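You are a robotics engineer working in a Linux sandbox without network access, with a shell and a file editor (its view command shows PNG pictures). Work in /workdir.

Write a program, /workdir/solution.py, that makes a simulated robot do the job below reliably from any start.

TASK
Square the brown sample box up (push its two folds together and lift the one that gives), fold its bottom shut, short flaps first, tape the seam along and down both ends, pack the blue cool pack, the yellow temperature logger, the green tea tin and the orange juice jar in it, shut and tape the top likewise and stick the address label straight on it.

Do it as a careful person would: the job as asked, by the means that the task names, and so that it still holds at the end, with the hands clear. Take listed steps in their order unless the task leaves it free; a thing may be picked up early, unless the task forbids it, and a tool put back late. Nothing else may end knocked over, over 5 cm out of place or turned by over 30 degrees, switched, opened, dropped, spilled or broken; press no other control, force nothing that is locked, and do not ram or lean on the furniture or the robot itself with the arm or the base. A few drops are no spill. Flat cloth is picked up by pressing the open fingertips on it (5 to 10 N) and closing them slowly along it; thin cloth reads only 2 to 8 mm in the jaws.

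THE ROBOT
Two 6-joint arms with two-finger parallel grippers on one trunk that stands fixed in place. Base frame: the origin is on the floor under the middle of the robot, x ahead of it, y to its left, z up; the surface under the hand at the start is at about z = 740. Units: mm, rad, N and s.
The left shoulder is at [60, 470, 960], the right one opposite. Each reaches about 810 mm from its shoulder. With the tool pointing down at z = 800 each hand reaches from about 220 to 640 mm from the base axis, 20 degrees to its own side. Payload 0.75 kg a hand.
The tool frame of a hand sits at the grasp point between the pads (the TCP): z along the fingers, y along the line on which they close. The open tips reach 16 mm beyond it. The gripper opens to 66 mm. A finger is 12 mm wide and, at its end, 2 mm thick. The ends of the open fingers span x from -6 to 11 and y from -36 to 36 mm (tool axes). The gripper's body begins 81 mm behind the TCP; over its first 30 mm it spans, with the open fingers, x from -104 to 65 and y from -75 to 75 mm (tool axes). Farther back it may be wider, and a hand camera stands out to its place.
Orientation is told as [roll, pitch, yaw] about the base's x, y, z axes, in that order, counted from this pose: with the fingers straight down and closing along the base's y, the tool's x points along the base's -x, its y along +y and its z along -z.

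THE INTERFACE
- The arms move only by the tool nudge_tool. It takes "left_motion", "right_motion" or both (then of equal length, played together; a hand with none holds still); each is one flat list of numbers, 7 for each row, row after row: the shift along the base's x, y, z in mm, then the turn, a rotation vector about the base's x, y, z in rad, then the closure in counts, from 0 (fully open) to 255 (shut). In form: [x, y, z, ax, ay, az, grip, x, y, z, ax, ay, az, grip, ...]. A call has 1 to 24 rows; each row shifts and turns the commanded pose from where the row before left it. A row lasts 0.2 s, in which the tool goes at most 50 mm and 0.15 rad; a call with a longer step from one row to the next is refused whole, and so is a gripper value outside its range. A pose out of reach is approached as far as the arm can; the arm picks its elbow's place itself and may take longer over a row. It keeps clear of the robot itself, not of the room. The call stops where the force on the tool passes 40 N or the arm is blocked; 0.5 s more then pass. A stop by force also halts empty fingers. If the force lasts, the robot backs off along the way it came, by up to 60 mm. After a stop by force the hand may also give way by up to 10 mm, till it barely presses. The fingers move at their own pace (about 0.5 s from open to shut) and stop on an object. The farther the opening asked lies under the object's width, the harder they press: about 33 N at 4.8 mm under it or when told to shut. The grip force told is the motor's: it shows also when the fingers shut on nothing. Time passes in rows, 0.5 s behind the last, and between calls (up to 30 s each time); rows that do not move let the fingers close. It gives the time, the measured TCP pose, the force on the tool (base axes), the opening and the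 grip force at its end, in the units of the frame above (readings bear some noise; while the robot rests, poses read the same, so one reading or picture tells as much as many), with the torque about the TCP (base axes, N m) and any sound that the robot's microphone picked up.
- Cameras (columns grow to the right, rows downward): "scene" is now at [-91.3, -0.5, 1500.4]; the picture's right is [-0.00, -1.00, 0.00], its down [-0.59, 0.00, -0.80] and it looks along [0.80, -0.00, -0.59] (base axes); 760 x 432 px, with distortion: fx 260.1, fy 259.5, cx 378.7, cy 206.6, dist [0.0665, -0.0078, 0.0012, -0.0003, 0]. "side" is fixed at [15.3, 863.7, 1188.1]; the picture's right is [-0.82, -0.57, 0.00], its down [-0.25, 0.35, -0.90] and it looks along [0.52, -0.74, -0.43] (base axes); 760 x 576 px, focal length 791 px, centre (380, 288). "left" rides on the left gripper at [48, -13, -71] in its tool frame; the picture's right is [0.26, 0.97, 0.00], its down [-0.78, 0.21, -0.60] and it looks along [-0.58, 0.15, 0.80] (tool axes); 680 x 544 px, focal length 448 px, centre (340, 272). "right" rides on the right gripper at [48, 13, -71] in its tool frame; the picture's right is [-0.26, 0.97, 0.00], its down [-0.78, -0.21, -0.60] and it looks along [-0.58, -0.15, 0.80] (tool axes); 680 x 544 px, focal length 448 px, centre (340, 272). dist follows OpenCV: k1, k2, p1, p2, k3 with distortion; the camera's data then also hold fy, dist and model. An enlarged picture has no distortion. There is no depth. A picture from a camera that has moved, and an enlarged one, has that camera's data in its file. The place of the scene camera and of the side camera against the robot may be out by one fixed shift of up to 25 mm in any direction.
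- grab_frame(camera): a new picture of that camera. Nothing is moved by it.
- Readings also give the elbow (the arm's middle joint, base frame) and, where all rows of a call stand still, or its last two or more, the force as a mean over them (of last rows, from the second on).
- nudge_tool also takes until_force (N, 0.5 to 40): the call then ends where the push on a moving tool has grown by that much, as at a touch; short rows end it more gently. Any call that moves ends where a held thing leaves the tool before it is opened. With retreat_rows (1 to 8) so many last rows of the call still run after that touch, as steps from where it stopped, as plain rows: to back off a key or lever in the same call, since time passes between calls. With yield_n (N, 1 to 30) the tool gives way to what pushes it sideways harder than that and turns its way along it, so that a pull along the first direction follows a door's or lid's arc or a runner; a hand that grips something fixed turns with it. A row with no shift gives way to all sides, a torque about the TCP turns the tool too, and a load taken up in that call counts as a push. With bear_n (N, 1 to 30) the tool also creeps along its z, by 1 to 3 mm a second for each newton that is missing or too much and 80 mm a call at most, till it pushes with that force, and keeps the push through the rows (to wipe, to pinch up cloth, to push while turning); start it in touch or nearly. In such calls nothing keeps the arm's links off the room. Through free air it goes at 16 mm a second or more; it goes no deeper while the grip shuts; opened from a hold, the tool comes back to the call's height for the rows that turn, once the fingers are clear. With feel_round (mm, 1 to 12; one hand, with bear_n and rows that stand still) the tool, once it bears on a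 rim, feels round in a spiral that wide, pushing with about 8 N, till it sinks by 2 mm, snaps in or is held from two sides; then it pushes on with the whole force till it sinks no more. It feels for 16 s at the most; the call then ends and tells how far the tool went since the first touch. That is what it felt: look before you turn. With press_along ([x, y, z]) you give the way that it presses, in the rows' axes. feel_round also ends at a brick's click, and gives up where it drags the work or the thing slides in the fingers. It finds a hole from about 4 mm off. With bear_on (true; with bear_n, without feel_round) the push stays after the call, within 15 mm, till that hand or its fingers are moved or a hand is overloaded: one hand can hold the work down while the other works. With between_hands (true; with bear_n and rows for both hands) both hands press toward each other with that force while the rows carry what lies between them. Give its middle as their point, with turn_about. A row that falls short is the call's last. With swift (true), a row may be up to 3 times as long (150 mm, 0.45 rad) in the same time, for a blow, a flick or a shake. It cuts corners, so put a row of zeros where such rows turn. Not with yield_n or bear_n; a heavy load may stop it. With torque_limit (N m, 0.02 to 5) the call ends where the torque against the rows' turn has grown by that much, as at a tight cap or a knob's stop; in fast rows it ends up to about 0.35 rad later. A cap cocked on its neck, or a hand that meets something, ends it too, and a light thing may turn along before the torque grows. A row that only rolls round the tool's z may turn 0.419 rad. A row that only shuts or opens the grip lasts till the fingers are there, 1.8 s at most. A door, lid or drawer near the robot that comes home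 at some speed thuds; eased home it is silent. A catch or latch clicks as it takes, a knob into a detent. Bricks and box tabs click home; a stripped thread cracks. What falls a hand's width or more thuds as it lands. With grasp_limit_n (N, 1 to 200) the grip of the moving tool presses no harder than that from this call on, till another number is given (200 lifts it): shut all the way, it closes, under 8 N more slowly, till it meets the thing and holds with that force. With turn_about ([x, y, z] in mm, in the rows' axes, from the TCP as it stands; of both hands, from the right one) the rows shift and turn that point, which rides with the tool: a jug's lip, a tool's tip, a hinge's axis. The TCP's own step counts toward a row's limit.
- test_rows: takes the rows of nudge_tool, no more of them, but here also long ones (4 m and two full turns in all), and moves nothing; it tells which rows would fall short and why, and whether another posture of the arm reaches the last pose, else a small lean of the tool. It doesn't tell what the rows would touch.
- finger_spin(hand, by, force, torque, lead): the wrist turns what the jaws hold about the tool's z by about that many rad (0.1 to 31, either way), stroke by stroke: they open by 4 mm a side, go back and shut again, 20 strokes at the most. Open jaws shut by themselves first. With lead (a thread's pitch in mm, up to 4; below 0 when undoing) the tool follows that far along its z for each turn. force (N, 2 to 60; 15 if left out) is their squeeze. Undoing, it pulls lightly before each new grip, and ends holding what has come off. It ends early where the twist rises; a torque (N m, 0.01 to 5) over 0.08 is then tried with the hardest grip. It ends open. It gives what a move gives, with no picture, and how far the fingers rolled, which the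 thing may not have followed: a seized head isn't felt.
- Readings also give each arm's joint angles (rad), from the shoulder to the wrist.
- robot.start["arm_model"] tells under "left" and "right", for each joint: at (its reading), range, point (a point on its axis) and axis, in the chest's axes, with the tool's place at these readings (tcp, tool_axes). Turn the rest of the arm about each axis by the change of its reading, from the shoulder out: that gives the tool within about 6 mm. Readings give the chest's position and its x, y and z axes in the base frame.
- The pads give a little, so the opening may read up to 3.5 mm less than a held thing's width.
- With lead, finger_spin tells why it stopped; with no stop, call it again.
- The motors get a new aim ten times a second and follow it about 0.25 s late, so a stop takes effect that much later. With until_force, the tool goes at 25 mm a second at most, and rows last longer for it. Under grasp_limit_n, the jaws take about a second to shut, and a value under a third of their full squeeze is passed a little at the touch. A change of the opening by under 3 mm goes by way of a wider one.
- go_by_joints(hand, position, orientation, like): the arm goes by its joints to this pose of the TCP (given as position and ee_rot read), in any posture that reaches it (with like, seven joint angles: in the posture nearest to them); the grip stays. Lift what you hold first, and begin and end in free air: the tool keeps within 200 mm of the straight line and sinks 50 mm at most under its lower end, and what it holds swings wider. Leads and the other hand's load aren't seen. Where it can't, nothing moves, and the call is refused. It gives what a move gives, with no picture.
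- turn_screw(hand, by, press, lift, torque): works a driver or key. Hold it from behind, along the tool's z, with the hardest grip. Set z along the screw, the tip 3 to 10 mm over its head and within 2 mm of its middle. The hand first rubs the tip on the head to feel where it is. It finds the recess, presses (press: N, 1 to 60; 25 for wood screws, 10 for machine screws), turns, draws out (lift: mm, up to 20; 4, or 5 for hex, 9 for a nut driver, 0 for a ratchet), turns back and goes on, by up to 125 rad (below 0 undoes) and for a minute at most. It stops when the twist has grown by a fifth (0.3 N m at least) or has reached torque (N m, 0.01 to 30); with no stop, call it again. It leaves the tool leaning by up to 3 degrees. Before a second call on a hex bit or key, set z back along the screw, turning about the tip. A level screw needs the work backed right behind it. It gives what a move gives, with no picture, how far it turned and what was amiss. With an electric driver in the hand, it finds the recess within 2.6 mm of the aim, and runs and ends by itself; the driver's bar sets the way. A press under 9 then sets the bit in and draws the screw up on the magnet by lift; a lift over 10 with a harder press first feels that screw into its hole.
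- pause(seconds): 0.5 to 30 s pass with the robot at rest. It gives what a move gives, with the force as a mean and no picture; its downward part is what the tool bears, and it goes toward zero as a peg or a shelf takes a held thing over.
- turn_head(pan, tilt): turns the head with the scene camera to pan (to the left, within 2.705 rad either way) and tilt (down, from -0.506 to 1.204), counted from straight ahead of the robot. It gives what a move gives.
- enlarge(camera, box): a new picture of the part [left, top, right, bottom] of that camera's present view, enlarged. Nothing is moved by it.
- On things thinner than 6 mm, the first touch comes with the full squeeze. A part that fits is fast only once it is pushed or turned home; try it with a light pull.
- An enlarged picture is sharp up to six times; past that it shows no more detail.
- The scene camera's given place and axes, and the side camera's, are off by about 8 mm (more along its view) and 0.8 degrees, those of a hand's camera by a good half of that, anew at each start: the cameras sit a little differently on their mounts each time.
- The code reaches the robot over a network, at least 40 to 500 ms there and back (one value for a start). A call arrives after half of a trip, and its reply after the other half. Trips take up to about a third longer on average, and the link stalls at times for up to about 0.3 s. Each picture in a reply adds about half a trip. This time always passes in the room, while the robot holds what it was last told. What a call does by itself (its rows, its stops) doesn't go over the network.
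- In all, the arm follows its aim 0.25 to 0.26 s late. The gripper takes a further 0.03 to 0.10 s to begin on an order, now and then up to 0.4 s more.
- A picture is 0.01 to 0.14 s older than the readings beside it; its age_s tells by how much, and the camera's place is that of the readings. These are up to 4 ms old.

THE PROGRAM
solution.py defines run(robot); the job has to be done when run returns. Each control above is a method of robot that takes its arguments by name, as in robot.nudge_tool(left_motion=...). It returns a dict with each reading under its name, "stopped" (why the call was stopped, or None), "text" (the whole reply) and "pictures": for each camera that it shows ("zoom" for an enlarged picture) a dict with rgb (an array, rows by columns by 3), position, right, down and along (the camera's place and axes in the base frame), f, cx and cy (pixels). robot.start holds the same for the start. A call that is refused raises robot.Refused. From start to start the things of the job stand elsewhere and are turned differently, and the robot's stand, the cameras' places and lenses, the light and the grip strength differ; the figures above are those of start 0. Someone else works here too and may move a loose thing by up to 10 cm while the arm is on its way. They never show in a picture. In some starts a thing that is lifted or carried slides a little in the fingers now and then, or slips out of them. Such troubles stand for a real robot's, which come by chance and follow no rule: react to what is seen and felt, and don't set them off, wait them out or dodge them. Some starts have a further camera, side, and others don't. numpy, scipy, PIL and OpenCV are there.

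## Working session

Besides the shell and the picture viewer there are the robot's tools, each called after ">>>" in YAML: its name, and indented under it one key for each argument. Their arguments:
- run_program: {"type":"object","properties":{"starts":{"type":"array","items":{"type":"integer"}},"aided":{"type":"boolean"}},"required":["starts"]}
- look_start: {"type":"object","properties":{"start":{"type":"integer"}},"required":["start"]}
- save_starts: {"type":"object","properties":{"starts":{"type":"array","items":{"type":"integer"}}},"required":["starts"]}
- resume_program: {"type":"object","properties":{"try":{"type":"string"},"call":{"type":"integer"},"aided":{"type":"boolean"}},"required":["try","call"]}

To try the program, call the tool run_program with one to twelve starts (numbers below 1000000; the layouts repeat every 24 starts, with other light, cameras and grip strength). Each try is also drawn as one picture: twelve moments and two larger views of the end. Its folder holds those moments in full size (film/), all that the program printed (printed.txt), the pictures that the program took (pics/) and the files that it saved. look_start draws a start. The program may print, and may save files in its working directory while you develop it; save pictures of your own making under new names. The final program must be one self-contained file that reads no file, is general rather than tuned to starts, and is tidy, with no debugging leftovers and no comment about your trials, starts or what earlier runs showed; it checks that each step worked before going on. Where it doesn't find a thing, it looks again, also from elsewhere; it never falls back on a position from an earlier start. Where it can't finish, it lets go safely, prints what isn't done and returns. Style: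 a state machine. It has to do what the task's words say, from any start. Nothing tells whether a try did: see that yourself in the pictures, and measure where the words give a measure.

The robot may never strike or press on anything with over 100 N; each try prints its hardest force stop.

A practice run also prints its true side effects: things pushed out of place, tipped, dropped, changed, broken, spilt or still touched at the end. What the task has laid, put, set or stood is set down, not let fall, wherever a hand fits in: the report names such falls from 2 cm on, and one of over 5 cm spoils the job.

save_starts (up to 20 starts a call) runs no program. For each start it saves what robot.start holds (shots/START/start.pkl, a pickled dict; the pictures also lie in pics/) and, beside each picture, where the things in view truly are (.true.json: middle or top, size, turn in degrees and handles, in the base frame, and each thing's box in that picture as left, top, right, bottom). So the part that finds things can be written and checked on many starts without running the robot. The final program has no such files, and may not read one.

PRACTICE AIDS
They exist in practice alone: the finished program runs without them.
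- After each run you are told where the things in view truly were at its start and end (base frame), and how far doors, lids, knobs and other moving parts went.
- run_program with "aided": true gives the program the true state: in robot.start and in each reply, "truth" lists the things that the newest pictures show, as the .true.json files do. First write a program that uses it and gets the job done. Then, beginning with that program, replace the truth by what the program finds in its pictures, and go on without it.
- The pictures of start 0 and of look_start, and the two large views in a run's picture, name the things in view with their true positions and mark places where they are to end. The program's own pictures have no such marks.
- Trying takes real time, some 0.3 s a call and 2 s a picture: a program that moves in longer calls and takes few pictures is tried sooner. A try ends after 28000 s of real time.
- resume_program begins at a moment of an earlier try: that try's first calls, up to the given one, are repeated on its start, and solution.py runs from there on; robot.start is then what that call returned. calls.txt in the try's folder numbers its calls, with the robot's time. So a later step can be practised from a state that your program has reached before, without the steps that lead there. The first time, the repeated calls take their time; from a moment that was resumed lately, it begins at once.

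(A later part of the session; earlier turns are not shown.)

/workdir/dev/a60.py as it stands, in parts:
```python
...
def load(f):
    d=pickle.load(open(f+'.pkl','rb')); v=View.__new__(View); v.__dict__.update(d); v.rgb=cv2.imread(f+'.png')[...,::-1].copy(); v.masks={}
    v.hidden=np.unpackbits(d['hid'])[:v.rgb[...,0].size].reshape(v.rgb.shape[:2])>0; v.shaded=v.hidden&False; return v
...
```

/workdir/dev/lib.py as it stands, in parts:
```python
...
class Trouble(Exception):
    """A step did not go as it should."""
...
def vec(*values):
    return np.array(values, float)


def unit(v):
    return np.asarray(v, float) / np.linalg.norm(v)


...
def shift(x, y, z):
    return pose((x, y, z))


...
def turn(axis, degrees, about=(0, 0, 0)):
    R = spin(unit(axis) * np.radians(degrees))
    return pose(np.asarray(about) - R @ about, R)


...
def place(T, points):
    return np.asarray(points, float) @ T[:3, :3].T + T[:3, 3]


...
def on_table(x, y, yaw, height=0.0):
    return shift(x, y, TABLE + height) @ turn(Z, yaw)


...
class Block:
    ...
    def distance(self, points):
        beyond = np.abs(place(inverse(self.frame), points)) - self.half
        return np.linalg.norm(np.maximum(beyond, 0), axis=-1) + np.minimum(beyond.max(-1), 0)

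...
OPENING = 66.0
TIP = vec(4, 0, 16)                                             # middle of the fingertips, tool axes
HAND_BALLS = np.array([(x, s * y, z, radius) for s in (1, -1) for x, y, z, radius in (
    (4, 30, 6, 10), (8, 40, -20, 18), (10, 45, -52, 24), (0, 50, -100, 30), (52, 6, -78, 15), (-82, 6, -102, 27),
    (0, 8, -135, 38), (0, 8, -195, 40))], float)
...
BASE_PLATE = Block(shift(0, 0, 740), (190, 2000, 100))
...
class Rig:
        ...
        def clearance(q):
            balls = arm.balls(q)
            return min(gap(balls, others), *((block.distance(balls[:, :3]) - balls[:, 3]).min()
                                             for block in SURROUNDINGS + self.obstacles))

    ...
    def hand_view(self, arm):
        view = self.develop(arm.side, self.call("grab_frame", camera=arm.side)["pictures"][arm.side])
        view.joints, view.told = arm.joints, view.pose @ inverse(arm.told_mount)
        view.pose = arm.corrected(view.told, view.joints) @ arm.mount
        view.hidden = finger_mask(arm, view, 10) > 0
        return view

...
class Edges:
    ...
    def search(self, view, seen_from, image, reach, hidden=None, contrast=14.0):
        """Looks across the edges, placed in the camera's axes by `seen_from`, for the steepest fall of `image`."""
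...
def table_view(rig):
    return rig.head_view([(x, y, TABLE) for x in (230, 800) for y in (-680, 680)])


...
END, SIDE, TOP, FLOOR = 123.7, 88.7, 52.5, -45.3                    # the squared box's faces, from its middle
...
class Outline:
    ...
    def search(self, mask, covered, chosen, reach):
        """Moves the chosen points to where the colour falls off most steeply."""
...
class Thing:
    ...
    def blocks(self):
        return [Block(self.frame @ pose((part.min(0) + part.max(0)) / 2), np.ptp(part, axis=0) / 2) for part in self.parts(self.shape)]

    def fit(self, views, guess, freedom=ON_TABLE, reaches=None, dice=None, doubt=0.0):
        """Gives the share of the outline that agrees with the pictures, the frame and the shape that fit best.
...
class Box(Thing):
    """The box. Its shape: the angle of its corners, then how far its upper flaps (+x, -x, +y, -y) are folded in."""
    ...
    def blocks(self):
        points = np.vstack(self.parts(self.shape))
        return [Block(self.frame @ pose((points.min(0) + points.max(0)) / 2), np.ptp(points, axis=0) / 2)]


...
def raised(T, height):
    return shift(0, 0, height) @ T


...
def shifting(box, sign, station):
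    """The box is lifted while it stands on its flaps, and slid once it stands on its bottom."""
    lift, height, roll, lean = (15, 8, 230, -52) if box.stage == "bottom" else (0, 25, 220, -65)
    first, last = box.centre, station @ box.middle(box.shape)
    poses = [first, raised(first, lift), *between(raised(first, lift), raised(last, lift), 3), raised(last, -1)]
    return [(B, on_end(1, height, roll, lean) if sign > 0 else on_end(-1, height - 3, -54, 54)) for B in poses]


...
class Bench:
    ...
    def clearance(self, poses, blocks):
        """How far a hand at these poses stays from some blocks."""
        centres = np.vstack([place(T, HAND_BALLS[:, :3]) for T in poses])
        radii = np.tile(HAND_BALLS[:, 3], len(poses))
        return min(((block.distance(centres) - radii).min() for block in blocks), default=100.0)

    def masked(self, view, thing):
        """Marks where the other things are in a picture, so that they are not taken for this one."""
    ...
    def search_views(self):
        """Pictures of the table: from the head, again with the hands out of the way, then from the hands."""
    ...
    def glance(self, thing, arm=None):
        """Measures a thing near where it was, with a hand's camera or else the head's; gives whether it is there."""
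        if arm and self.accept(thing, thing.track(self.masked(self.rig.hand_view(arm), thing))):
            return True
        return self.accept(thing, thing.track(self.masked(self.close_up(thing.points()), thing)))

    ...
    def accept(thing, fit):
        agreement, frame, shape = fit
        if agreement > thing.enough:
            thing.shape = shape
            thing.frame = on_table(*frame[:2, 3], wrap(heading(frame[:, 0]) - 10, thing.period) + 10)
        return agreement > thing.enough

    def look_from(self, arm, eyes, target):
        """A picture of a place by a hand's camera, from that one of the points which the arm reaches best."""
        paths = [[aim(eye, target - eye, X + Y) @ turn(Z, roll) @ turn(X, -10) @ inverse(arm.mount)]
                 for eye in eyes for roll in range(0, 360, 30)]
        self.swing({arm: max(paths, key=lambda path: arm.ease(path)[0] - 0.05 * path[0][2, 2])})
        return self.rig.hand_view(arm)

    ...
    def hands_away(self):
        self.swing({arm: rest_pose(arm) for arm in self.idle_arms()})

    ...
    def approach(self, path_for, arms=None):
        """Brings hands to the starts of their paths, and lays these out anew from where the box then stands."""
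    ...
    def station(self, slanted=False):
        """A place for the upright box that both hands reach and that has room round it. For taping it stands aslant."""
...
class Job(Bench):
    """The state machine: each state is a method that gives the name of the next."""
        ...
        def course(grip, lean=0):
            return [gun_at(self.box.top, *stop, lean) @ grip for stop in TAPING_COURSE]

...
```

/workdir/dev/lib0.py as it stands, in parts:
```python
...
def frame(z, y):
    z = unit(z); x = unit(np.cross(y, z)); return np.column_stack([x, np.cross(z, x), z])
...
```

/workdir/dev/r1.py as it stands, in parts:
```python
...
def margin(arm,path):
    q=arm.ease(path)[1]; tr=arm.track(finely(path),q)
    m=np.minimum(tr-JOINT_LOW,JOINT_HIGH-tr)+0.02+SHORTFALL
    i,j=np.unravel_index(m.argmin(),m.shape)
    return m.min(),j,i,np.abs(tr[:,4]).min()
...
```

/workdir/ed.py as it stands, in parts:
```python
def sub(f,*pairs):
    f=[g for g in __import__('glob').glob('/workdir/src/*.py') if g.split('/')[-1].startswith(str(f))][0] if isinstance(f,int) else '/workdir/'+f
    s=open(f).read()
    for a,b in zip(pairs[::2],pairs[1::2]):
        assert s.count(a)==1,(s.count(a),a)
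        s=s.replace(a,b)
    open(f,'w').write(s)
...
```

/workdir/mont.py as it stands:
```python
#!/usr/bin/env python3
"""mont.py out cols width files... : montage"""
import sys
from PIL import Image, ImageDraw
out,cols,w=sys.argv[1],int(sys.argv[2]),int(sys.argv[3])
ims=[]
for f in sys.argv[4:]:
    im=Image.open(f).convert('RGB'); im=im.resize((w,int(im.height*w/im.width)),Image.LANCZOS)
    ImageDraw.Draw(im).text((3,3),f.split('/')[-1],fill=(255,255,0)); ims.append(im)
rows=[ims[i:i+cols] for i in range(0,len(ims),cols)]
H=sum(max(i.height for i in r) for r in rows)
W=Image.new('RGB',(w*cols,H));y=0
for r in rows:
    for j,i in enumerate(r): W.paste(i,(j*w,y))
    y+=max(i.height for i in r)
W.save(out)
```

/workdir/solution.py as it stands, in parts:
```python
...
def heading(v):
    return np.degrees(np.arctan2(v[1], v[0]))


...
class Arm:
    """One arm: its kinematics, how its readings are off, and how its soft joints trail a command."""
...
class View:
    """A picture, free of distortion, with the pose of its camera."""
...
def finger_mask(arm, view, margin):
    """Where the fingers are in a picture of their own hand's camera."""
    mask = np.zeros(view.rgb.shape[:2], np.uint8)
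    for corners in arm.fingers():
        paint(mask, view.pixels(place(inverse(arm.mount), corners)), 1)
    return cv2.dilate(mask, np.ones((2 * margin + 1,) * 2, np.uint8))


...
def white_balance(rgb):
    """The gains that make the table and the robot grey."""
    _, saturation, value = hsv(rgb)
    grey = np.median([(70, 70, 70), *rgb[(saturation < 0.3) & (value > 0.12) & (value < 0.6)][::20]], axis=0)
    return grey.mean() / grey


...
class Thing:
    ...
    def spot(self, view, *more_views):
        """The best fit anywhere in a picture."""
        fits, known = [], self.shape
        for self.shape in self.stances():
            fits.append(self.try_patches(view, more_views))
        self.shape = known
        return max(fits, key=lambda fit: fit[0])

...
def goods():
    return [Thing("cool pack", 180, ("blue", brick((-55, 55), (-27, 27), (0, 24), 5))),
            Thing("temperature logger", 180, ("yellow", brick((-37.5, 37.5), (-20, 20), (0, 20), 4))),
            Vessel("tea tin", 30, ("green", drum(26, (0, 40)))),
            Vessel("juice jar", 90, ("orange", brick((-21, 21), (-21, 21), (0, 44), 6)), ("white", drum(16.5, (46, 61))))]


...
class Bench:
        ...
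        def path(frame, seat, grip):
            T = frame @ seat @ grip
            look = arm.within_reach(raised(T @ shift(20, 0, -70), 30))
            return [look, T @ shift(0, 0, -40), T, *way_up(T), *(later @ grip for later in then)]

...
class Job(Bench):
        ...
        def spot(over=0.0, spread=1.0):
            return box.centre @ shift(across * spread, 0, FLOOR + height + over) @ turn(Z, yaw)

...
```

View /tmp/m1.png

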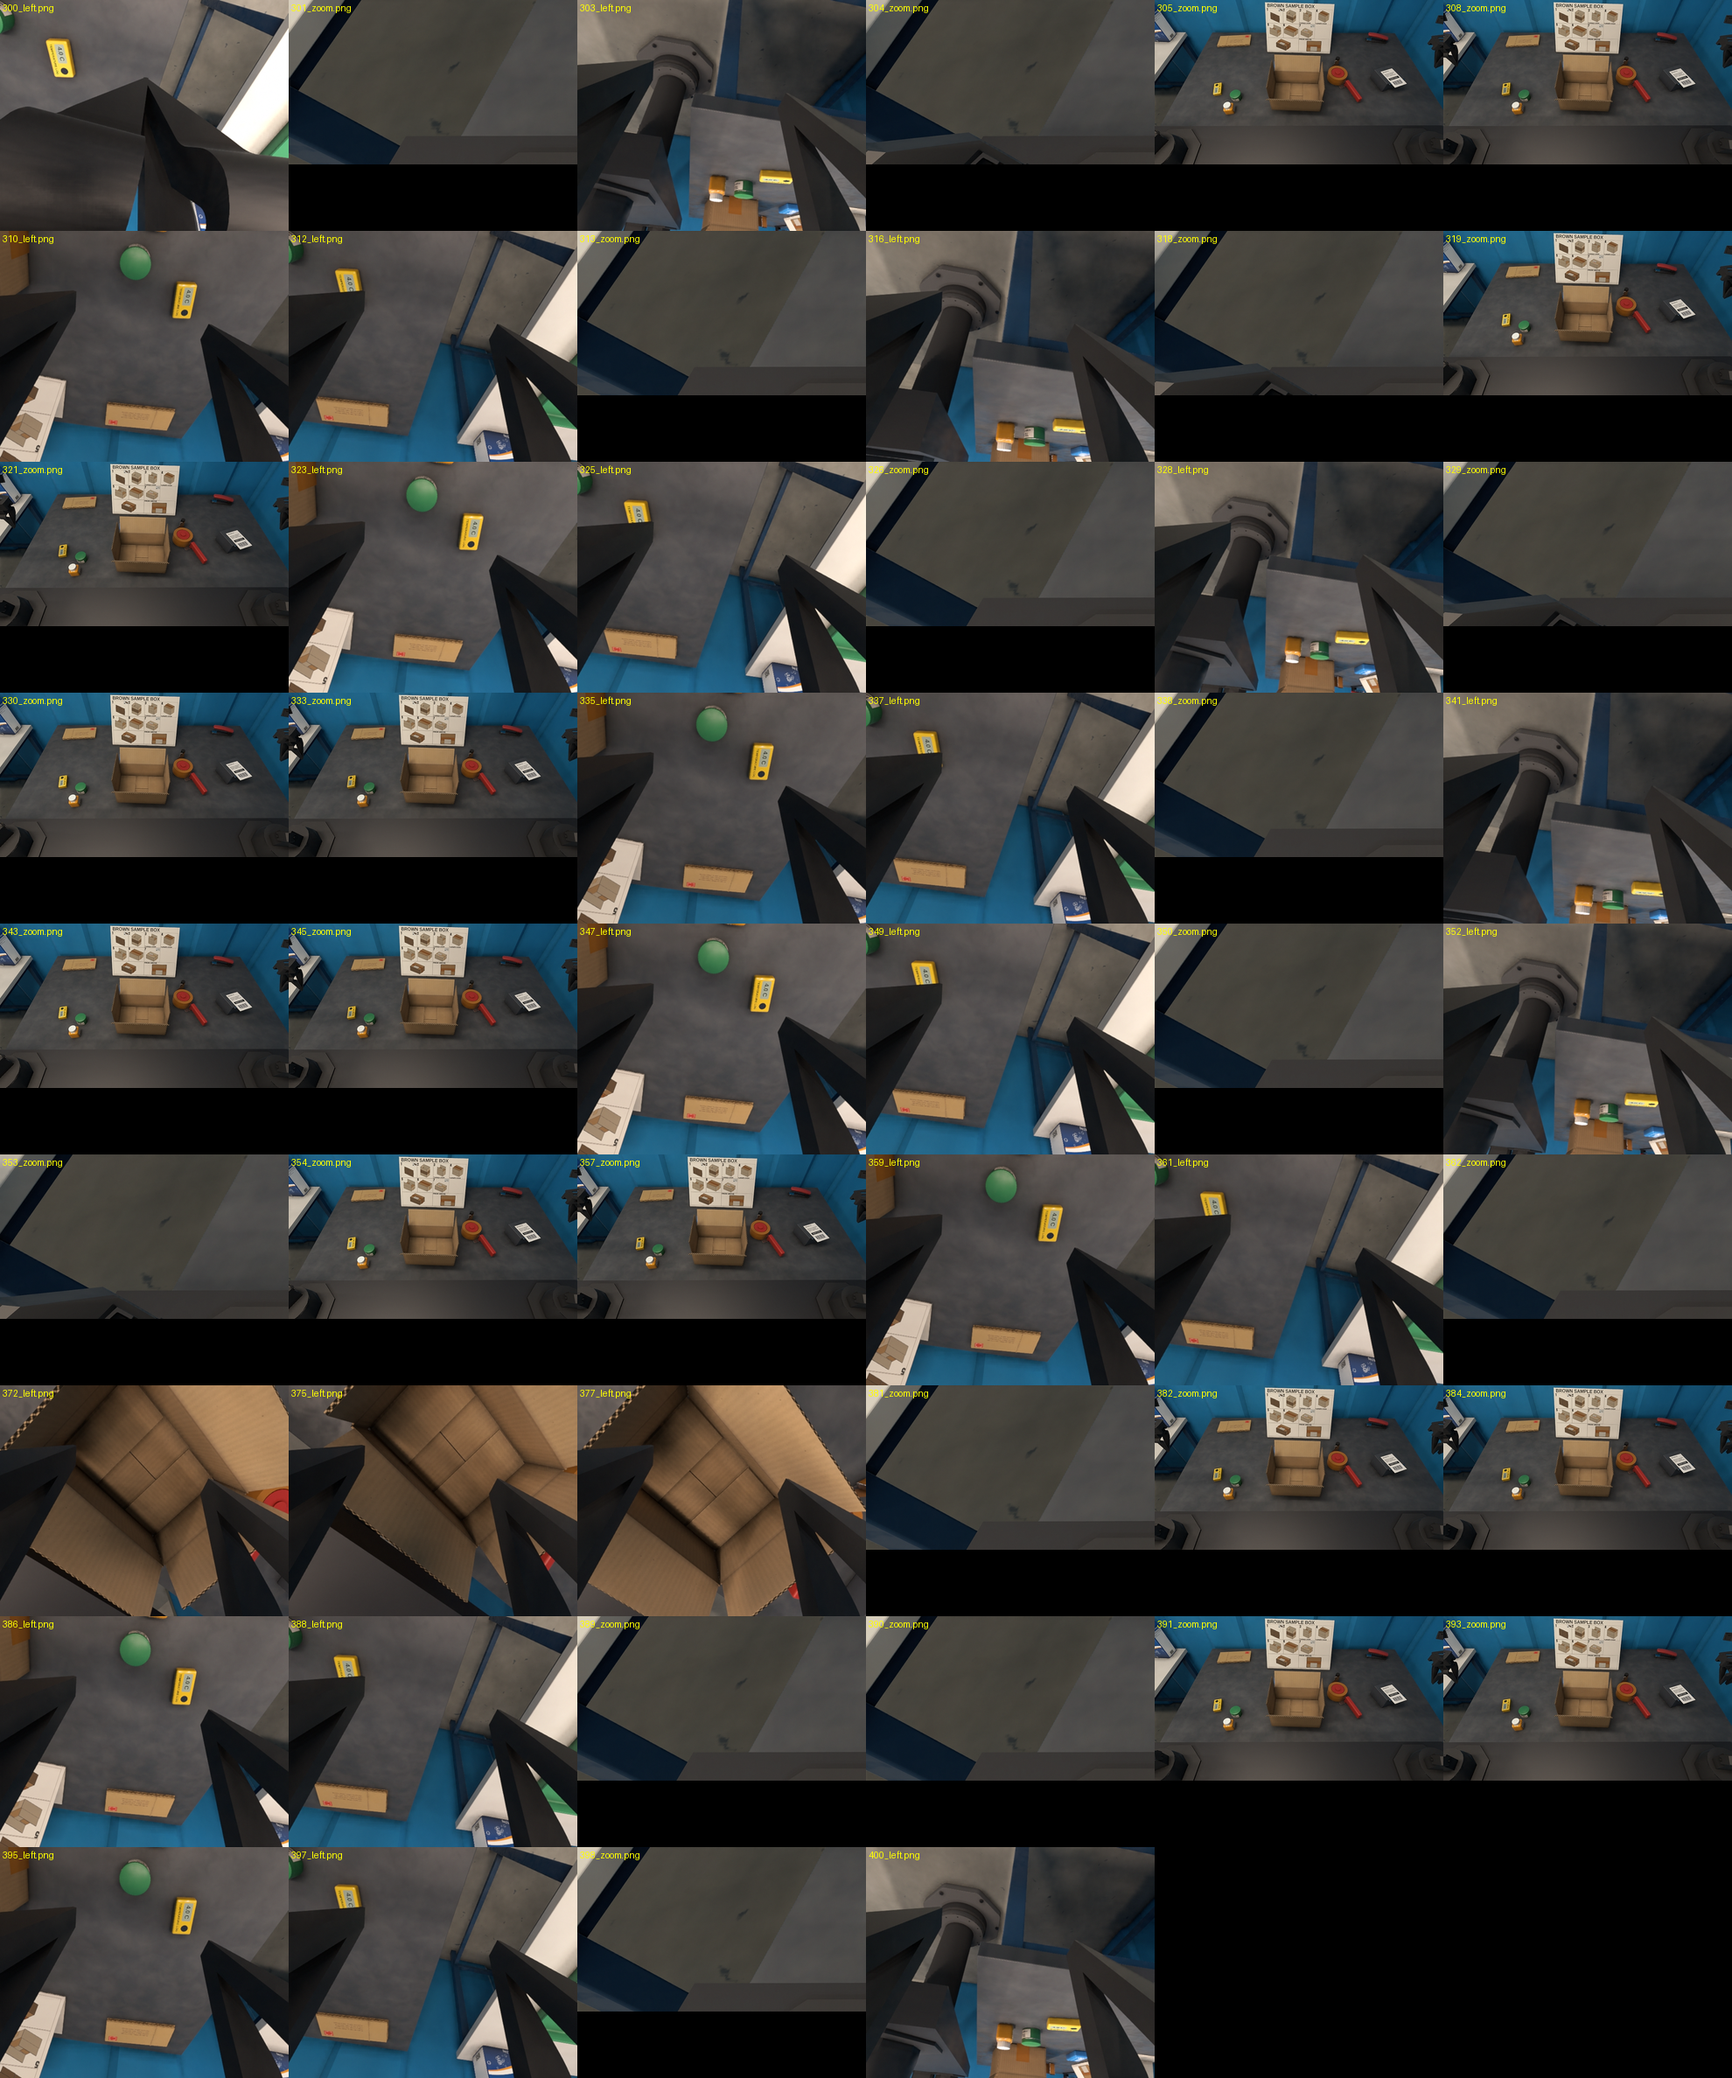

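```bash
cd /workdir; sed -n 1,75p src/30_vision.py; grep -n "def table_view" -A8 src/*.py; grep -n "def rest_pose" -A4 src/*.py; grep -n "^def " dev/lib.py; cat dev/far.py | head -30; cat runs/093_start4822/pics/312_left.json; ls runs/093_start4822/pics/*.png | sed 's/.*\///' | awk -F_ '$1>280 && $1<302' | tr '\n' ' '; ls -d runs/*22 runs/*46 runs/*118 runs/*142 runs/*700006 2>/dev/null | tail -8
```

```text
# ---------------------------------------------------------------- pictures

def camera_pose(picture):
    axes = np.column_stack([picture["right"], picture["down"], picture["along"]])
    return pose(picture["position"], Rotation.from_matrix(axes).as_matrix())


class View:
    """A picture, free of distortion, with the pose of its camera."""

    def __init__(self, picture, gains=(1, 1, 1)):
        self.pose = camera_pose(picture)
        self.focal = vec(picture["f"], picture.get("fy", picture["f"]))
        self.centre = vec(picture["cx"], picture["cy"]) - 0.5
        self.rgb = np.uint8(np.clip(picture["rgb"] * vec(*gains) + 0.5, 0, 255))
        if picture.get("dist") is not None:
            lens = np.array([[self.focal[0], 0, self.centre[0]], [0, self.focal[1], self.centre[1]], [0, 0, 1]])
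            self.rgb = cv2.undistort(self.rgb, lens, np.array(picture["dist"], float))
        self.joints = self.told = None
        self.masks = {}
        self.hidden = self.shaded = np.zeros(self.rgb.shape[:2], bool)      # by the robot, by other things

    @property
    def eye(self):
        return self.pose[:3, 3]

    def pixels(self, seen):
        """Pixels of points given in the camera's axes."""
        return seen[..., :2] / np.maximum(seen[..., 2:], 1.0) * self.focal + self.centre

    def project(self, points):
        return self.pixels(place(inverse(self.pose), points))

    def rays(self, pixels):
        flat = (np.asarray(pixels, float) - self.centre) / self.focal
        return np.concatenate([flat, np.ones_like(flat[..., :1])], -1) @ self.pose[:3, :3].T

    def at_height(self, pixels, z):
        rays = self.rays(pixels)
        return self.eye + rays * (z - self.eye[2]) / rays[..., 2:]

    def plan(self, frame, half_x, half_y, cell, image=None):
        """The x-y plane of `frame` redrawn to scale: rows run along its x, columns along its y."""
        xs, ys = np.meshgrid(np.arange(-half_x, half_x + cell / 2, cell), np.arange(-half_y, half_y + cell / 2, cell),
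                             indexing="ij")
        pixels = self.project(place(frame, np.dstack([xs, ys, 0 * xs]))).astype(np.float32)
        return cv2.remap(self.rgb if image is None else image, pixels[..., 0], pixels[..., 1], cv2.INTER_LINEAR)


def sample(image, pixels, outside=0.0):
    return ndimage.map_coordinates(image, [pixels[..., 1], pixels[..., 0]], order=1, cval=outside, output=float)


def paint(image, pixels, value):
    """Fills the convex hull of these pixels; gives the numbers of its corners."""
    order = cv2.convexHull(np.float32(pixels), returnPoints=False)[:, 0]
    cv2.fillConvexPoly(image, np.int32(np.clip(pixels[order], -9000, 9000).round()), value)
    return order


def finger_mask(arm, view, margin):
    """Where the fingers are in a picture of their own hand's camera."""
    mask = np.zeros(view.rgb.shape[:2], np.uint8)
    for corners in arm.fingers():
        paint(mask, view.pixels(place(inverse(arm.mount), corners)), 1)
    return cv2.dilate(mask, np.ones((2 * margin + 1,) * 2, np.uint8))


def robot_mask(arms, view):
    """Where the robot itself is in a picture from its head."""
    mask = np.zeros(view.rgb.shape[:2], np.uint8)
    paint(mask, view.project([(x, y, 840) for x in (0, 192) for y in (-700, 700)]), 1)
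    for arm in arms:
        for corners in arm.fingers():
            paint(mask, view.project(place(arm.now, corners)), 1)
src/40_calibrate.py:30:def table_view(rig):
src/40_calibrate.py-31-    return rig.head_view([(x, y, TABLE) for x in (230, 800) for y in (-680, 680)])
src/40_calibrate.py-32-
src/40_calibrate.py-33-
src/40_calibrate.py-34-def spot_flat_box(view):
src/40_calibrate.py-35-    """The flat box as the best-filled rectangle of card; gives its frame, or None."""
src/40_calibrate.py-36-    cell, middle = 4.0, vec(450, 0)
src/40_calibrate.py-37-    card = card_mask(view.plan(on_table(*middle, 0, 11), 440, 700, cell)).astype(np.float32)
src/40_calibrate.py-38-    xs, ys = np.meshgrid(*[np.arange(-68, 69) * cell] * 2, indexing="ij")
src/40_calibrate.py:85:def rest_pose(arm):
src/40_calibrate.py-86-    return shift(300, arm.sign * 490, 1070) @ DOWN
src/40_calibrate.py-87-
src/40_calibrate.py-88-
src/40_calibrate.py-89-def calibrate(rig, flat):
31:def vec(*values):
35:def unit(v):
39:def pose(position=(0, 0, 0), axes=np.eye(3)):
45:def shift(x, y, z):
49:def spin(rotvec):
53:def rotvec_of(axes):
57:def turn(axis, degrees, about=(0, 0, 0)):
62:def twist(six):
67:def inverse(T):
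71:def place(T, points):
75:def step(A, B):
80:def stepped(A, six):
84:def aim(position, along, closing):
91:def on_table(x, y, yaw, height=0.0):
95:def heading(v):
99:def wrap(degrees, period=360.0):
103:def sin(degrees):
107:def cos(degrees):
111:def between(A, B, count):
116:def finely(path):
160:def about_z(a):
164:def about_y(a):
168:def room(track):
173:def wrist_turn(a, b):
181:def gap(balls, others):
543:def camera_pose(picture):
590:def sample(image, pixels, outside=0.0):
594:def paint(image, pixels, value):
601:def finger_mask(arm, view, margin):
609:def robot_mask(arms, view):
622:def hsv(rgb):
628:def white_balance(rgb):
635:def warmth(rgb):
641:def card_mask(rgb):
691:def robust_fit(misses, start, spread, scale, prior=None, rounds=4):
714:def flat_box_edges(slots):
728:def fingertip_edges(width):
736:def table_view(rig):
740:def spot_flat_box(view):
757:def match_flat_box(view, seen_from, reaches, hidden=None):
771:def calibration_poses(arm, flat, count):
791:def rest_pose(arm):
795:def calibrate(rig, flat):
811:def adjust(rig, flat, head, shots):
847:def dark_parts(shots, arm):
865:def colour_mask(view, colour):
882:def tape_contrast(view, face, places):
892:def areas_in_box(view, centre):
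900:def spot_signs(view):
914:def brick(xs, ys, zs, rounded=0.0):
920:def drum(radius, zs, x=0.0, y=0.0):
1234:def goods():
1248:def tips(frame, at, along, closing, point=TIP):
1253:def raised(T, height):
1257:def on_flat_box(frame, sign, height=0.0):
1264:def on_fold(frame, sign, angle, back=0.0):
1278:def on_right_wall(frame, angle, out=155.0, steep=66.0):
1284:def on_end(sign, height, roll, lean):
1289:def standing_up(box, sign, station):
1296:def shifting(box, sign, station):
1304:def turning_over(box, sign, station):
1310:def flap_point(hinge, angle, length, off):
1315:def on_short_flap(centre, sign, angle):
1321:def on_long_flap(centre, sign, angle):
1326:def inside_long_flap(centre, sign, angle):
1331:def astride_seam(top, height):
1335:def beside_seam(top, along, aside, veer):
1339:def gun_at(top, along, height, slope, lean=0.0):
1351:def on_edge(T, aside):
1364:def tail_grip(swivel):
1369:def straight_up(T):
1373:def item_grip(height, lean):
1377:def label_grip(bearing):
2367:def run(robot):
2375:def loadview(f):
2377:def views(run,pat='*'): return [loadview(f) for f in sorted(glob.glob(f'/workdir/runs/{run}/views/{pat}.png'))]
2380:def grid(ims,cols,w=None,fn='/workdir/v/m.png'):
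2385:def overlay(v,t,frame=None,shape=None,crop=True,reach=2.5):
2392:def allthings(): return {t.name:t for t in [Box(),TapeGun(),Label(),*goods()]}
2393:def loadfits(run):
2398:def openfit(f):
# far.py RUN : montage of the hand-camera views of the far end wall (bottom and top tape)
import sys,glob,json,subprocess,numpy as np
run=sys.argv[1]; fs=[]
for d in sorted(glob.glob('runs/%s_start*'%run)):
    got=[]
    for j in sorted(glob.glob(d+'/pics/*_right.json')):
        c=json.load(open(j))
        if c['along'][1]>0.6 and int(j.split('/')[-1].split('_')[0])>120: got.append(j[:-5]+'.png')
    print(d,[g.split('/')[-1] for g in got]); fs+=got
subprocess.run(['python3','mont.py','/tmp/far.png','6','280']+fs)
{"position": [249.4, 568.9, 1128.5], "right": [-0.2291, 0.9722, -0.05], "down": [0.7501, 0.209, 0.6274], "along": [0.6204, 0.1062, -0.7771], "f": 448.1, "cx": 340.0, "cy": 272.0, "age_s": 0.048}281_zoom.png 282_zoom.png 283_zoom.png 284_zoom.png 287_zoom.png 292_zoom.png 293_zoom.png 294_zoom.png 296_zoom.png 298_left.png 300_left.png 301_zoom.png runs/065_start22
runs/073_start142
runs/080_start146
runs/082_start1222
runs/083_start1222
runs/088_start700006
runs/092_start240022
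runs/093_start4822
```

```bash
cd /workdir/runs/093_start4822/pics; python3 ../../../mont.py /tmp/m1.png 5 330 $(ls *.png | awk -F_ '($1>288 && $1<300) || ($1>399 && $1<420)'); cd /workdir; cat dev/job.py | head -80; cat b
```

```text
_tc,_so,_tr,_att=tape_contrast,Box.stands_out,Arm.trail,Job.attempt; TROUBLES=[]
def tape_contrast(v,f,p):
    if DRY: return np.ones(len(p))*(STATE['state']!='check_turned')
    r=_tc(v,f,p); note('  M',STATE['rig'].n,'tape' if v.joints is not None else 'strip',(r*10).round().astype(int)); return r
_ab=areas_in_box
def areas_in_box(*a): r=[999]*4 if DRY else _ab(*a); note('  M',STATE['rig'].n,'in box',[int(x) for x in r]); return r
def _x(s,*a): r=0 if DRY else _so(s,*a); note('  M',STATE['rig'].n,'short flap %.2f'%r); return r
def _y(s): r=_tr(s)*(not DRY); note('  M',STATE['rig'].n,'trail',r); return r
def _z(s,f,*a):
    def g(*a):
        try: return f(*a)
        except Exception as e:
            TROUBLES.append(e); note('  T',s.rig.n,f.__name__,e); print(s.rig.n,end=' ')
            if not isinstance(e,Trouble): print([(x.name,x.lineno) for x in traceback.extract_tb(e.__traceback__)[1:]])
            if isinstance(e,Trouble): e.args=(str(e).split(';')[0].replace(' (the readings are from after the stop)',''),)
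            raise
    g.__name__=f.__name__; return _att(s,g,*a)
Box.stands_out,Arm.trail,Job.attempt=_x,_y,_z
MAXT=9; STOP=None; FITS=[]
def name_of(t): return next((n for n in TRUTH if n.endswith(t.name)),None)
def flaps(): return ' '.join(f"{''.join(w[0] for w in n.split())}={t['now']:.0f}" for n,t in sorted(TRUTH.items()) if 'now' in t and (abs(t['now'])>.5))
def vs_truth(job,t,frame):
    if 'gauge' not in STATE or not TRUTH: return ''
    g=STATE['gauge']
    if t is job.box:
        I=inverse(t.centre)@g
        return ' '.join(f"{n[0]}{n[1]}{place(I,TRUTH[n]['centre'])}" for n in('brown sample box','back wall','left wall','right wall') if n in TRUTH)+' '+flaps()
    n=name_of(t)
    if not n: return 'no truth'
    x=TRUTH[n]; c=place(inverse(frame)@g,x['centre'])
    if t is job.gun: return f"true off {c-(ROLL+(-36.8,-10,-1))} {place(inverse(frame)@g,x['handles'][0])-ROLL-(-130.6,-26.6,-1)} tilt {x['tilt']}"
    return f"true off {c} yaw {wrap(x['yaw']+heading(g[:,0])-heading(frame[:,0]),90):.1f} tilt {x['tilt']}"
_fit=Thing.fit
def _f(s,views,guess,*a,**k):
    if DRY: return (0. if s.name=='address label' and STATE['state']=='lay_label' else 1.),guess,s.shape
    r=_fit(s,views,guess,*a,**k)
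    if STATE['state']=='check_label' and s.name!='box': print('label q %.1f'%r[0],six(inverse(guess)@r[1])[[0,1,5]])
    if STATE['state']=='lay_label' and len(a)==2: h=STATE['held']; b=heading(h.grip[:,2]); print('hang q %.2f b %.0f askew %.1f'%(r[0],b,wrap(heading(r[1][:,1])-heading((h.arm.now@inverse(h.grip))[:,1]))-np.interp(b,(45,60,90),(13,11,0))))
    if not k or k.get('reaches')==s.reaches or ('dice' in k or k.get('reaches')==s.reaches[-3:]) and r[0]>s.last: s.last=r[0]; FITS.append(dict(n=STATE['rig'].n,state=STATE['state'],name=s.name,views=[getattr(v,'tag',None) for v in views],shaded=[np.packbits(v.shaded) for v in views],guess=guess,args=a,shape=s.shape.copy(),play=s.play.copy(),stage=getattr(s,"stage",None),r=copy.deepcopy(r),gauge=STATE.get('gauge')))
    return r
Thing.fit=_f; Thing.last=0
def _si(s,view):
    q=s.fit([view],s.frame,(8,8,0,0,0,6),(8,5))[0]; note('  M',STATE['rig'].n,'shows',s.name.replace('tape','the'),'%.2f'%q,vs_truth(type('J',(),dict(box=None,gun=STATE['gun'])),s,s.frame)); return q>s.glimpse
Thing.shows_in=_si
_keep=keep
def keep(view,tag): _keep(view,tag); view.tag=tag
_see,_held,_roll,_cal=Bench.glance,Bench.see_gun_in_hand,Job.roll,calibrate
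def _s(s,t,arm=None,**k):
    d=_see(s,t,arm,**k); note(' ',s.rig.n,'see',t.name,'q %.2f %s'%(t.last,'' if d else 'LOST'),t.frame[:2,3],'%.1f'%heading(t.frame[:,0]),t.shape if len(t.shape) else '',vs_truth(s,t,t.frame)); return d
def _h(s,*a):
    g=s.held.grip; r=_held(s,*a); h=s.held; note(' ',s.rig.n,'held',h.thing.name,'q %.2f'%r,six(g@inverse(h.grip)),'w',h.arm.width,vs_truth(s,h.thing,h.arm.now@inverse(h.grip))); return r
def _r(s,*a,**k): _roll(s,*a,**k); note('   ',s.rig.n,'roll',np.array(a[-1]),k.get('push',''),'->',place(inverse(s.box.top)@s.right.now@inverse(s.held.grip),ROLLER),'w',s.right.width,'q4 %.2f'%s.right.joints[4])
_press=Rig.press
def _pr(s,f):
    _press(s,f); note('   ',s.n,'press',*[f"{a.side[0]} {np.linalg.norm(a.push):.0f}N off {place(a.now,a.push_point)-place(a.goal,a.push_point)} F {a.force}" for a in f])
Bench.glance,Bench.see_gun_in_hand,Job.roll,Rig.press=_s,_h,_r,_pr
_reach=Arm.reach
def _re(s,poses,near):
    try: return _reach(s,poses,near)
    except Trouble:
        t=s.track(poses,near); m=np.minimum(t-JOINT_LOW,JOINT_HIGH-t)+SHORTFALL; i,j=np.unravel_index(m.argmin(),m.shape); b=STATE['box'].frame
        print('  q%d=%.2f at %d/%d'%(j,t[i,j],i,len(t)),'/'.join(f.name for f in traceback.extract_stack()[-6:-1]),b is not None and np.r_[b[:2,3],heading(b[:,0])].round()); raise
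Arm.reach=_re
def six(T): return np.r_[T[:3,3],np.degrees(rotvec_of(T[:3,:3]))]
def make_job(rig):
    job=Job(rig.robot if rig.robot.start['time_s']==0 else type('R',(),dict(start=pickle.load(open('/workdir/shots/3/start.pkl','rb')))))
    Thing.way_home=None; Thing.astray=False
    if 'loose' in STATE: STATE.setdefault('packed',sum(t not in STATE['loose'] for t in STATE['goods']))
    for k,v in job.__dict__.items(): STATE.setdefault(k,v)
    for t in (STATE['box'],STATE['gun'],STATE['gun'].handle,STATE['label'],*STATE['goods']):
        if 'period' in t.__dict__:
            t.symmetry=t.__dict__.pop('period')
            if t in STATE['goods'][2:]: t.__class__=Vessel; t.shape,t.play=vec(0),vec(0)
    if not len(STATE['gun'].shape): g=STATE['gun']; g.shape,g.play=vec(0),vec(0); g.colours.append(None)
    STATE.update(rig=rig,left=rig.left,right=rig.right,arms=rig.arms); job.__dict__=STATE; return job
def dry_world(job):
    def spot(s,*view):
        n=name_of(s)
        if s is job.box: return .9+.1*(s.stage=='bottom'),s.frame,s.shape
        if n is None: return 1.,job.box.frame@shift(0,-420,0),s.shape
#!/bin/bash
# b [experiment.py] : build solution.py (final form without argument) and dev/lib.py
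cd /workdir
python3 - "$@" <<'P'
import sys,glob
src='\n\n\n'.join(open(f).read().strip('\n') for f in sorted(glob.glob('src/*.py')))+'\n'
open('dev/lib.py','w').write(src+open('dev/off.py').read())
if len(sys.argv)>1: src+=open('dev/tail.py').read()+''.join(open(f).read() for f in sys.argv[1:])
compile(src,'solution.py','exec'); open('solution.py','w').write(src)
P
```

View /tmp/m1.png

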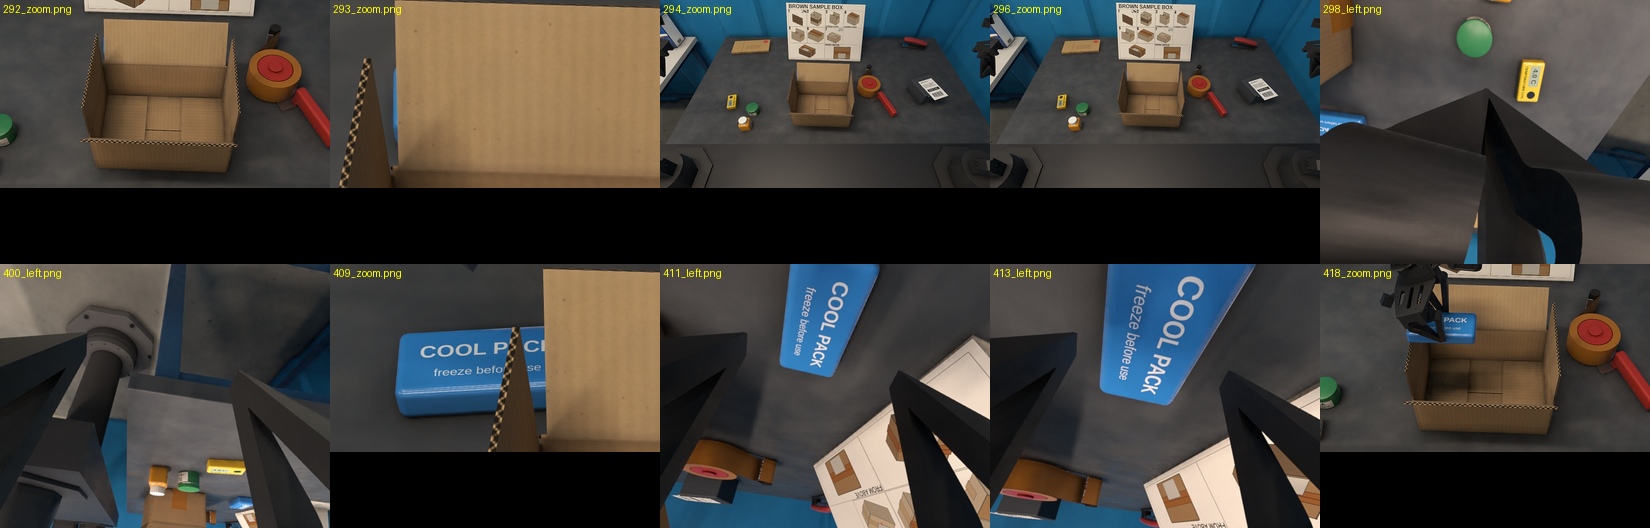

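```bash
cd /workdir; cat > dev/r2.py <<'EOF'
import sys,json,glob,pickle,numpy as np
sys.path.insert(0,'/workdir')
from solution import *
from PIL import Image
st=pickle.load(open('shots/22/start.pkl','rb')); L=Arm('left',st)
d='runs/093_start4822/pics/'
first=sorted(glob.glob(d+'*_left.png'))[1]
g=white_balance(np.array(Image.open(first).convert('RGB')))
for n,w in ((298,0),(300,0),(310,66),(312,66),(325,66),(337,66),(400,66),(411,66)):
    p=json.load(open(d+'%d_left.json'%n)); p['rgb']=np.array(Image.open(d+'%d_left.png'%n).convert('RGB'))
    v=View(p,g); L.width=w; v.hidden=finger_mask(L,v,10)>0
    t=goods()[0]; q,f,_=t.spot(v)
    print(n,'%.2f'%q,None if f is None else (f[:2,3].round(),round(heading(f[:,0]))))
EOF
python3 dev/r2.py; for r in 092_start240022 088_start700006 082_start1222 073_start142; do echo $r; grep -a "cool pack" runs/$r/notes.txt | head -12 | cut -c1-110; done; echo; echo LOST; grep -a -c "LOST" runs/08[0-9]_*/notes.txt runs/09*/notes.txt | grep -v ":[01]$"
```

```text
298 0.43 (array([629.,  49.]), 97)
300 0.56 (array([266., 751.]), 83)
310 0.00 None
312 0.58 (array([266., 750.]), 83)
325 0.58 (array([266., 750.]), 83)
337 0.59 (array([266., 750.]), 83)
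400 0.62 (array([667.,   2.]), 95)
411 0.78 (array([617., 157.]), 94)
092_start240022
  267 see cool pack q 0.00 LOST [607.2  92.2] 95.0  true off [-2.5  1.9 12. ] yaw -0.1 tilt 0
  275 see cool pack q 0.24 LOST [235.  763.1] 84.2  true off [-633.  -436.3   12. ] yaw 10.6 tilt 0
  M 275 room cool pack box 563 others 301 ease 0.08
  278 see cool pack q 0.26 LOST [235.  763.1] 84.2  true off [-633.  -436.3   12. ] yaw 10.6 tilt 0
  286 see cool pack q 0.23 LOST [235.2 759.9] 84.4  true off [-631.2 -433.9   12. ] yaw 10.4 tilt 0
  M 289 shows cool pack 0.13 true off [-631.2 -433.9   12. ] yaw 10.4 tilt 0
  291 see cool pack q 0.24 LOST [235.2 759.9] 84.4  true off [-631.2 -433.9   12. ] yaw 10.4 tilt 0
  299 see cool pack q 0.25 LOST [234.6 763.8] 83.9  true off [-631.1 -440.4   12. ] yaw 10.9 tilt 0
  M 299 room cool pack box 564 others 302 ease 0.07
  302 see cool pack q 0.24 LOST [234.6 763.8] 83.9  true off [-631.1 -440.4   12. ] yaw 10.9 tilt 0
  310 see cool pack q 0.22 LOST [235.2 761.9] 84.3  true off [-632.4 -435.2   12. ] yaw 10.5 tilt 0
  M 313 shows cool pack 0.13 true off [-632.4 -435.2   12. ] yaw 10.5 tilt 0
088_start700006
  272 see cool pack q 0.13 LOST [608.3  95. ] 95.4  true off [-1.8  1.4 12. ] yaw -0.4 tilt 0
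  278 see cool pack q 0.00 LOST [607.9  93.1] 95.3  true off [ 0.1  0.8 12. ] yaw -0.4 tilt 0
  285 see cool pack q 0.99  [606.4 181. ] 94.6  true off [-0.9  0.3 12. ] yaw 0.3 tilt 0
  M 285 room cool pack box 66 others 88 ease 0.06
  287 see cool pack q 1.00  [606.9 179.4] 95.0  true off [ 0.7  0.6 12. ] yaw -0.1 tilt 0
  M 289 shows cool pack 1.00 true off [ 0.7  0.6 12. ] yaw -0.1 tilt 0
082_start1222
  269 see cool pack q 0.42 LOST [609.6  92.6] 95.4  true off [-2.3  0.7 12. ] yaw -0.6 tilt 0
  275 see cool pack q 0.42 LOST [608.8  90. ] 94.8  true off [ 0.3 -0.4 12. ] yaw -0.0 tilt 0
  282 see cool pack q 0.93  [565.6 167. ] 94.6  true off [-0.6  0.3 12. ] yaw 0.2 tilt 0
  M 282 room cool pack box 21 others 126 ease 0.20
  284 see cool pack q 1.00  [564.6 168.1] 95.3  true off [-1.7 -0.7 12. ] yaw -0.5 tilt 0
  M 290 shows cool pack 1.00 true off [-1.7 -0.7 12. ] yaw -0.5 tilt 0
073_start142
  265 see cool pack q 0.46 LOST [607.9  94.2] 95.2  true off [-2.3  1.4 12. ] yaw -0.5 tilt 0
  271 see cool pack q 0.46 LOST [607.7  91.9] 95.0  true off [ 0.   0.9 12. ] yaw -0.3 tilt 0
  277 see cool pack q 1.00  [604.6 179. ] 94.0  true off [-1.2  0.5 12. ] yaw -0.3 tilt 0
  M 277 room cool pack box 56 others 92 ease 0.06
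  279 see cool pack q 1.00  [603.7 178.7] 94.4  true off [-1.  -0.5 12. ] yaw -0.7 tilt 0
  M 282 shows cool pack 1.00 true off [-1.  -0.5 12. ] yaw -0.7 tilt 0

LOST
runs/080_start135/notes.txt:2
runs/080_start137/notes.txt:4
runs/080_start144/notes.txt:2
runs/080_start147/notes.txt:2
runs/080_start149/notes.txt:6
runs/080_start150/notes.txt:3
runs/081_start155/notes.txt:2
runs/081_start158/notes.txt:2
runs/081_start159/notes.txt:2
runs/081_start161/notes.txt:2
runs/081_start163/notes.txt:2
runs/082_start1209/notes.txt:2
runs/082_start1215/notes.txt:2
runs/082_start1222/notes.txt:3
runs/086_start2418/notes.txt:2
runs/086_start2419/notes.txt:2
runs/088_start699989/notes.txt:2
runs/088_start699995/notes.txt:2
runs/088_start700006/notes.txt:3
runs/092_start240022/notes.txt:16
```

```bash
cd /workdir; cat ed.py; python3 - <<'EOF'
from ed import sub
sub(60,'''    def search_views(self):
        """Pictures of the table: from the head, again with the hands out of the way, then from the hands."""
        yield table_view(self.rig)
        self.hands_away()
        yield table_view(self.rig)
''','''    def search_views(self, thing=None):
        """Pictures of the table: from the head, again with the hands out of the way, then from the hands."""
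        yield table_view(self.rig)
        self.hands_away()
        yield table_view(self.rig)
        if thing in self.goods and thing.frame is not None:         # the box may hide it from the head
            with suppress(Trouble):
                yield self.look_down_on(thing)
''')
sub(60,'''        for view in self.search_views():
            if self.accept(thing, thing.spot(self.masked(view, thing))):
                self.glance(thing)
                return
        raise Trouble("I cannot find the " + thing.name)
''','''        """The hands' cameras also see the room round the table, so a faint likeness in one does not end the search."""
        fits = []
        for view in self.search_views(thing):
            fits.append(thing.spot(self.masked(view, thing)))
            if fits[-1][0] > max(thing.enough, 0 if view.joints is None else 0.75):
                break
        if not self.accept(thing, max(fits, key=lambda fit: fit[0])):
            raise Trouble("I cannot find the " + thing.name)
        self.glance(thing)
''')
sub(60,'''        return self.rig.hand_view(arm)

    def swing(self''','''        return self.rig.hand_view(arm)

    def look_down_on(self, thing):
        self.left.opening = OPENING
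        return self.look_from(self.left, thing.frame[:3, 3] + [(0, 70, 290), (-80, 70, 290)], thing.frame[:3, 3])

    def swing(self''')
sub(60,'''self.look_from(left, thing.frame[:3, 3] + [(0, 70, 290), (-80, 70, 280)], thing.frame[:3, 3])''','''self.look_down_on(thing)''')
sub(55,'''def turning_over(''','''def shifting_by_sides(box, sign, station):
    """The same with the hands on the long walls."""
    return [(B @ turn(Z, -90), shift(0, sign * (SIDE - END), 0) @ hold) for B, hold in shifting(box, sign, station)]


def turning_over(''')
sub(55,'This and the next two give','This and the next three give')
sub(55,'''def flap_point(''','''def carrying(course, box, sign, station):
    """A hand's way to the box, with it along one of these courses, and off it."""
    holds = course(box, sign, station)
    (first, before), (last, after) = [(B @ shift(0, sign * 22, 0) @ hold, B @ shift(0, sign * 40, 0) @ hold)
                                      for B, hold in (holds[0], holds[-1])]
    return [raised(before, 60), first, *(B @ hold for B, hold in holds), last, raised(after, 60)]


def flap_point(''')
sub(60,'''        """Takes the box by its end walls between both hands, along a course to a station."""
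        def path_for(sign):
            holds = course(self.box, sign, station)
            (first, before), (last, after) = [(B @ shift(0, sign * 22, 0) @ hold, B @ shift(0, sign * 40, 0) @ hold)
                                              for B, hold in (holds[0], holds[-1])]
            return [raised(before, 60), first, *(B @ hold for B, hold in holds), last, raised(after, 60)]

        def inward(i):
            line = unit(place(paths[self.right][i], TIP) - place(paths[self.left][i], TIP))
            return {arm: arm.sign * self.squeeze * line for arm in self.arms}

        self.left.opening = self.right.opening = opening
        paths = self.approach(path_for)
''','''        """Takes the box between both hands, along a course to a station."""
        def span(i):
            return place(paths[self.right][i], TIP) - place(paths[self.left][i], TIP)

        def inward(i):
            return {arm: arm.sign * self.squeeze * unit(span(i)) for arm in self.arms}

        self.left.opening = self.right.opening = opening
        paths = self.approach(lambda sign: carrying(course, self.box, sign, station))
''')
sub(60,"< 2 * END - 7:","< np.linalg.norm(span(i)) - 7:")
EOF
./b; cat > dev/r3.py <<'EOF'
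from r1 import *
job=Job(type('R',(),dict(start=st)))
for stage in ('bottom','top'):
    b=Box(); b.stage=stage; b.shape=vec(90,90,90,90,90); b.frame=on_table(360,50,70)
    for c in (shifting,shifting_by_sides):
        for a in (L,R):
            T=carrying(c,b,a.sign,on_table(356,0,46))[2]
            print(stage,c.__name__,a.side,(b.blocks()[0].distance(place(T,HAND_BALLS[:,:3]))-HAND_BALLS[:,3]).round())
    for h in (50,62,76,90,99):
        print('heading',h)
        for x in (320,380,440,480):
            s=''
            for y in (-100,-20,60,150):
                b.frame=on_table(x,y,h)
                for a in (L,R):
                    p=carrying(shifting_by_sides,b,a.sign,on_table(356,0,50))
                    m,j,i,w=margin(a,p)
                    s+=' %5.2f/%d%s%3.0f'%(m,j,'*' if m<0 else '~' if w<0.2 else ' ',job.clearance(p,[BASE_PLATE]))
                s+=' |'
            print(x,s)
EOF
cd /workdir; PYTHONPATH=dev python3 dev/r3.py
```

```text
def sub(f,*pairs):
    f=[g for g in __import__('glob').glob('/workdir/src/*.py') if g.split('/')[-1].startswith(str(f))][0] if isinstance(f,int) else '/workdir/'+f
    s=open(f).read()
    for a,b in zip(pairs[::2],pairs[1::2]):
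        assert s.count(a)==1,(s.count(a),a)
        s=s.replace(a,b)
    open(f,'w').write(s)
def redef(f,name,text):
    """replace def/class `name` (top level or method) by text"""
    import re,glob
    f=[g for g in glob.glob('/workdir/src/*.py') if g.split('/')[-1].startswith(str(f))][0]; s=open(f).read()
    m=list(re.finditer(r'^( *)(def|class) %s\b.*\n(?:(?:\1 +.*)?\n)*'%name,s,re.M)); assert len(m)==1,(name,len(m)); m=m[0]
    body=m.group(0); tail=body[len(body.rstrip('\n')):]
    open(f,'w').write(s[:m.start()]+(text.strip('\n')+tail if text else '')+s[m.end():])
Traceback (most recent call last):
  File "/workdir/dev/r3.py", line 1, in <module>
    from r1 import *
  File "/workdir/dev/r1.py", line 3, in <module>
    from solution import *
  File "/workdir/solution.py", line 10, in <module>
    import cv2
ModuleNotFoundError: No module named 'cv2'
```

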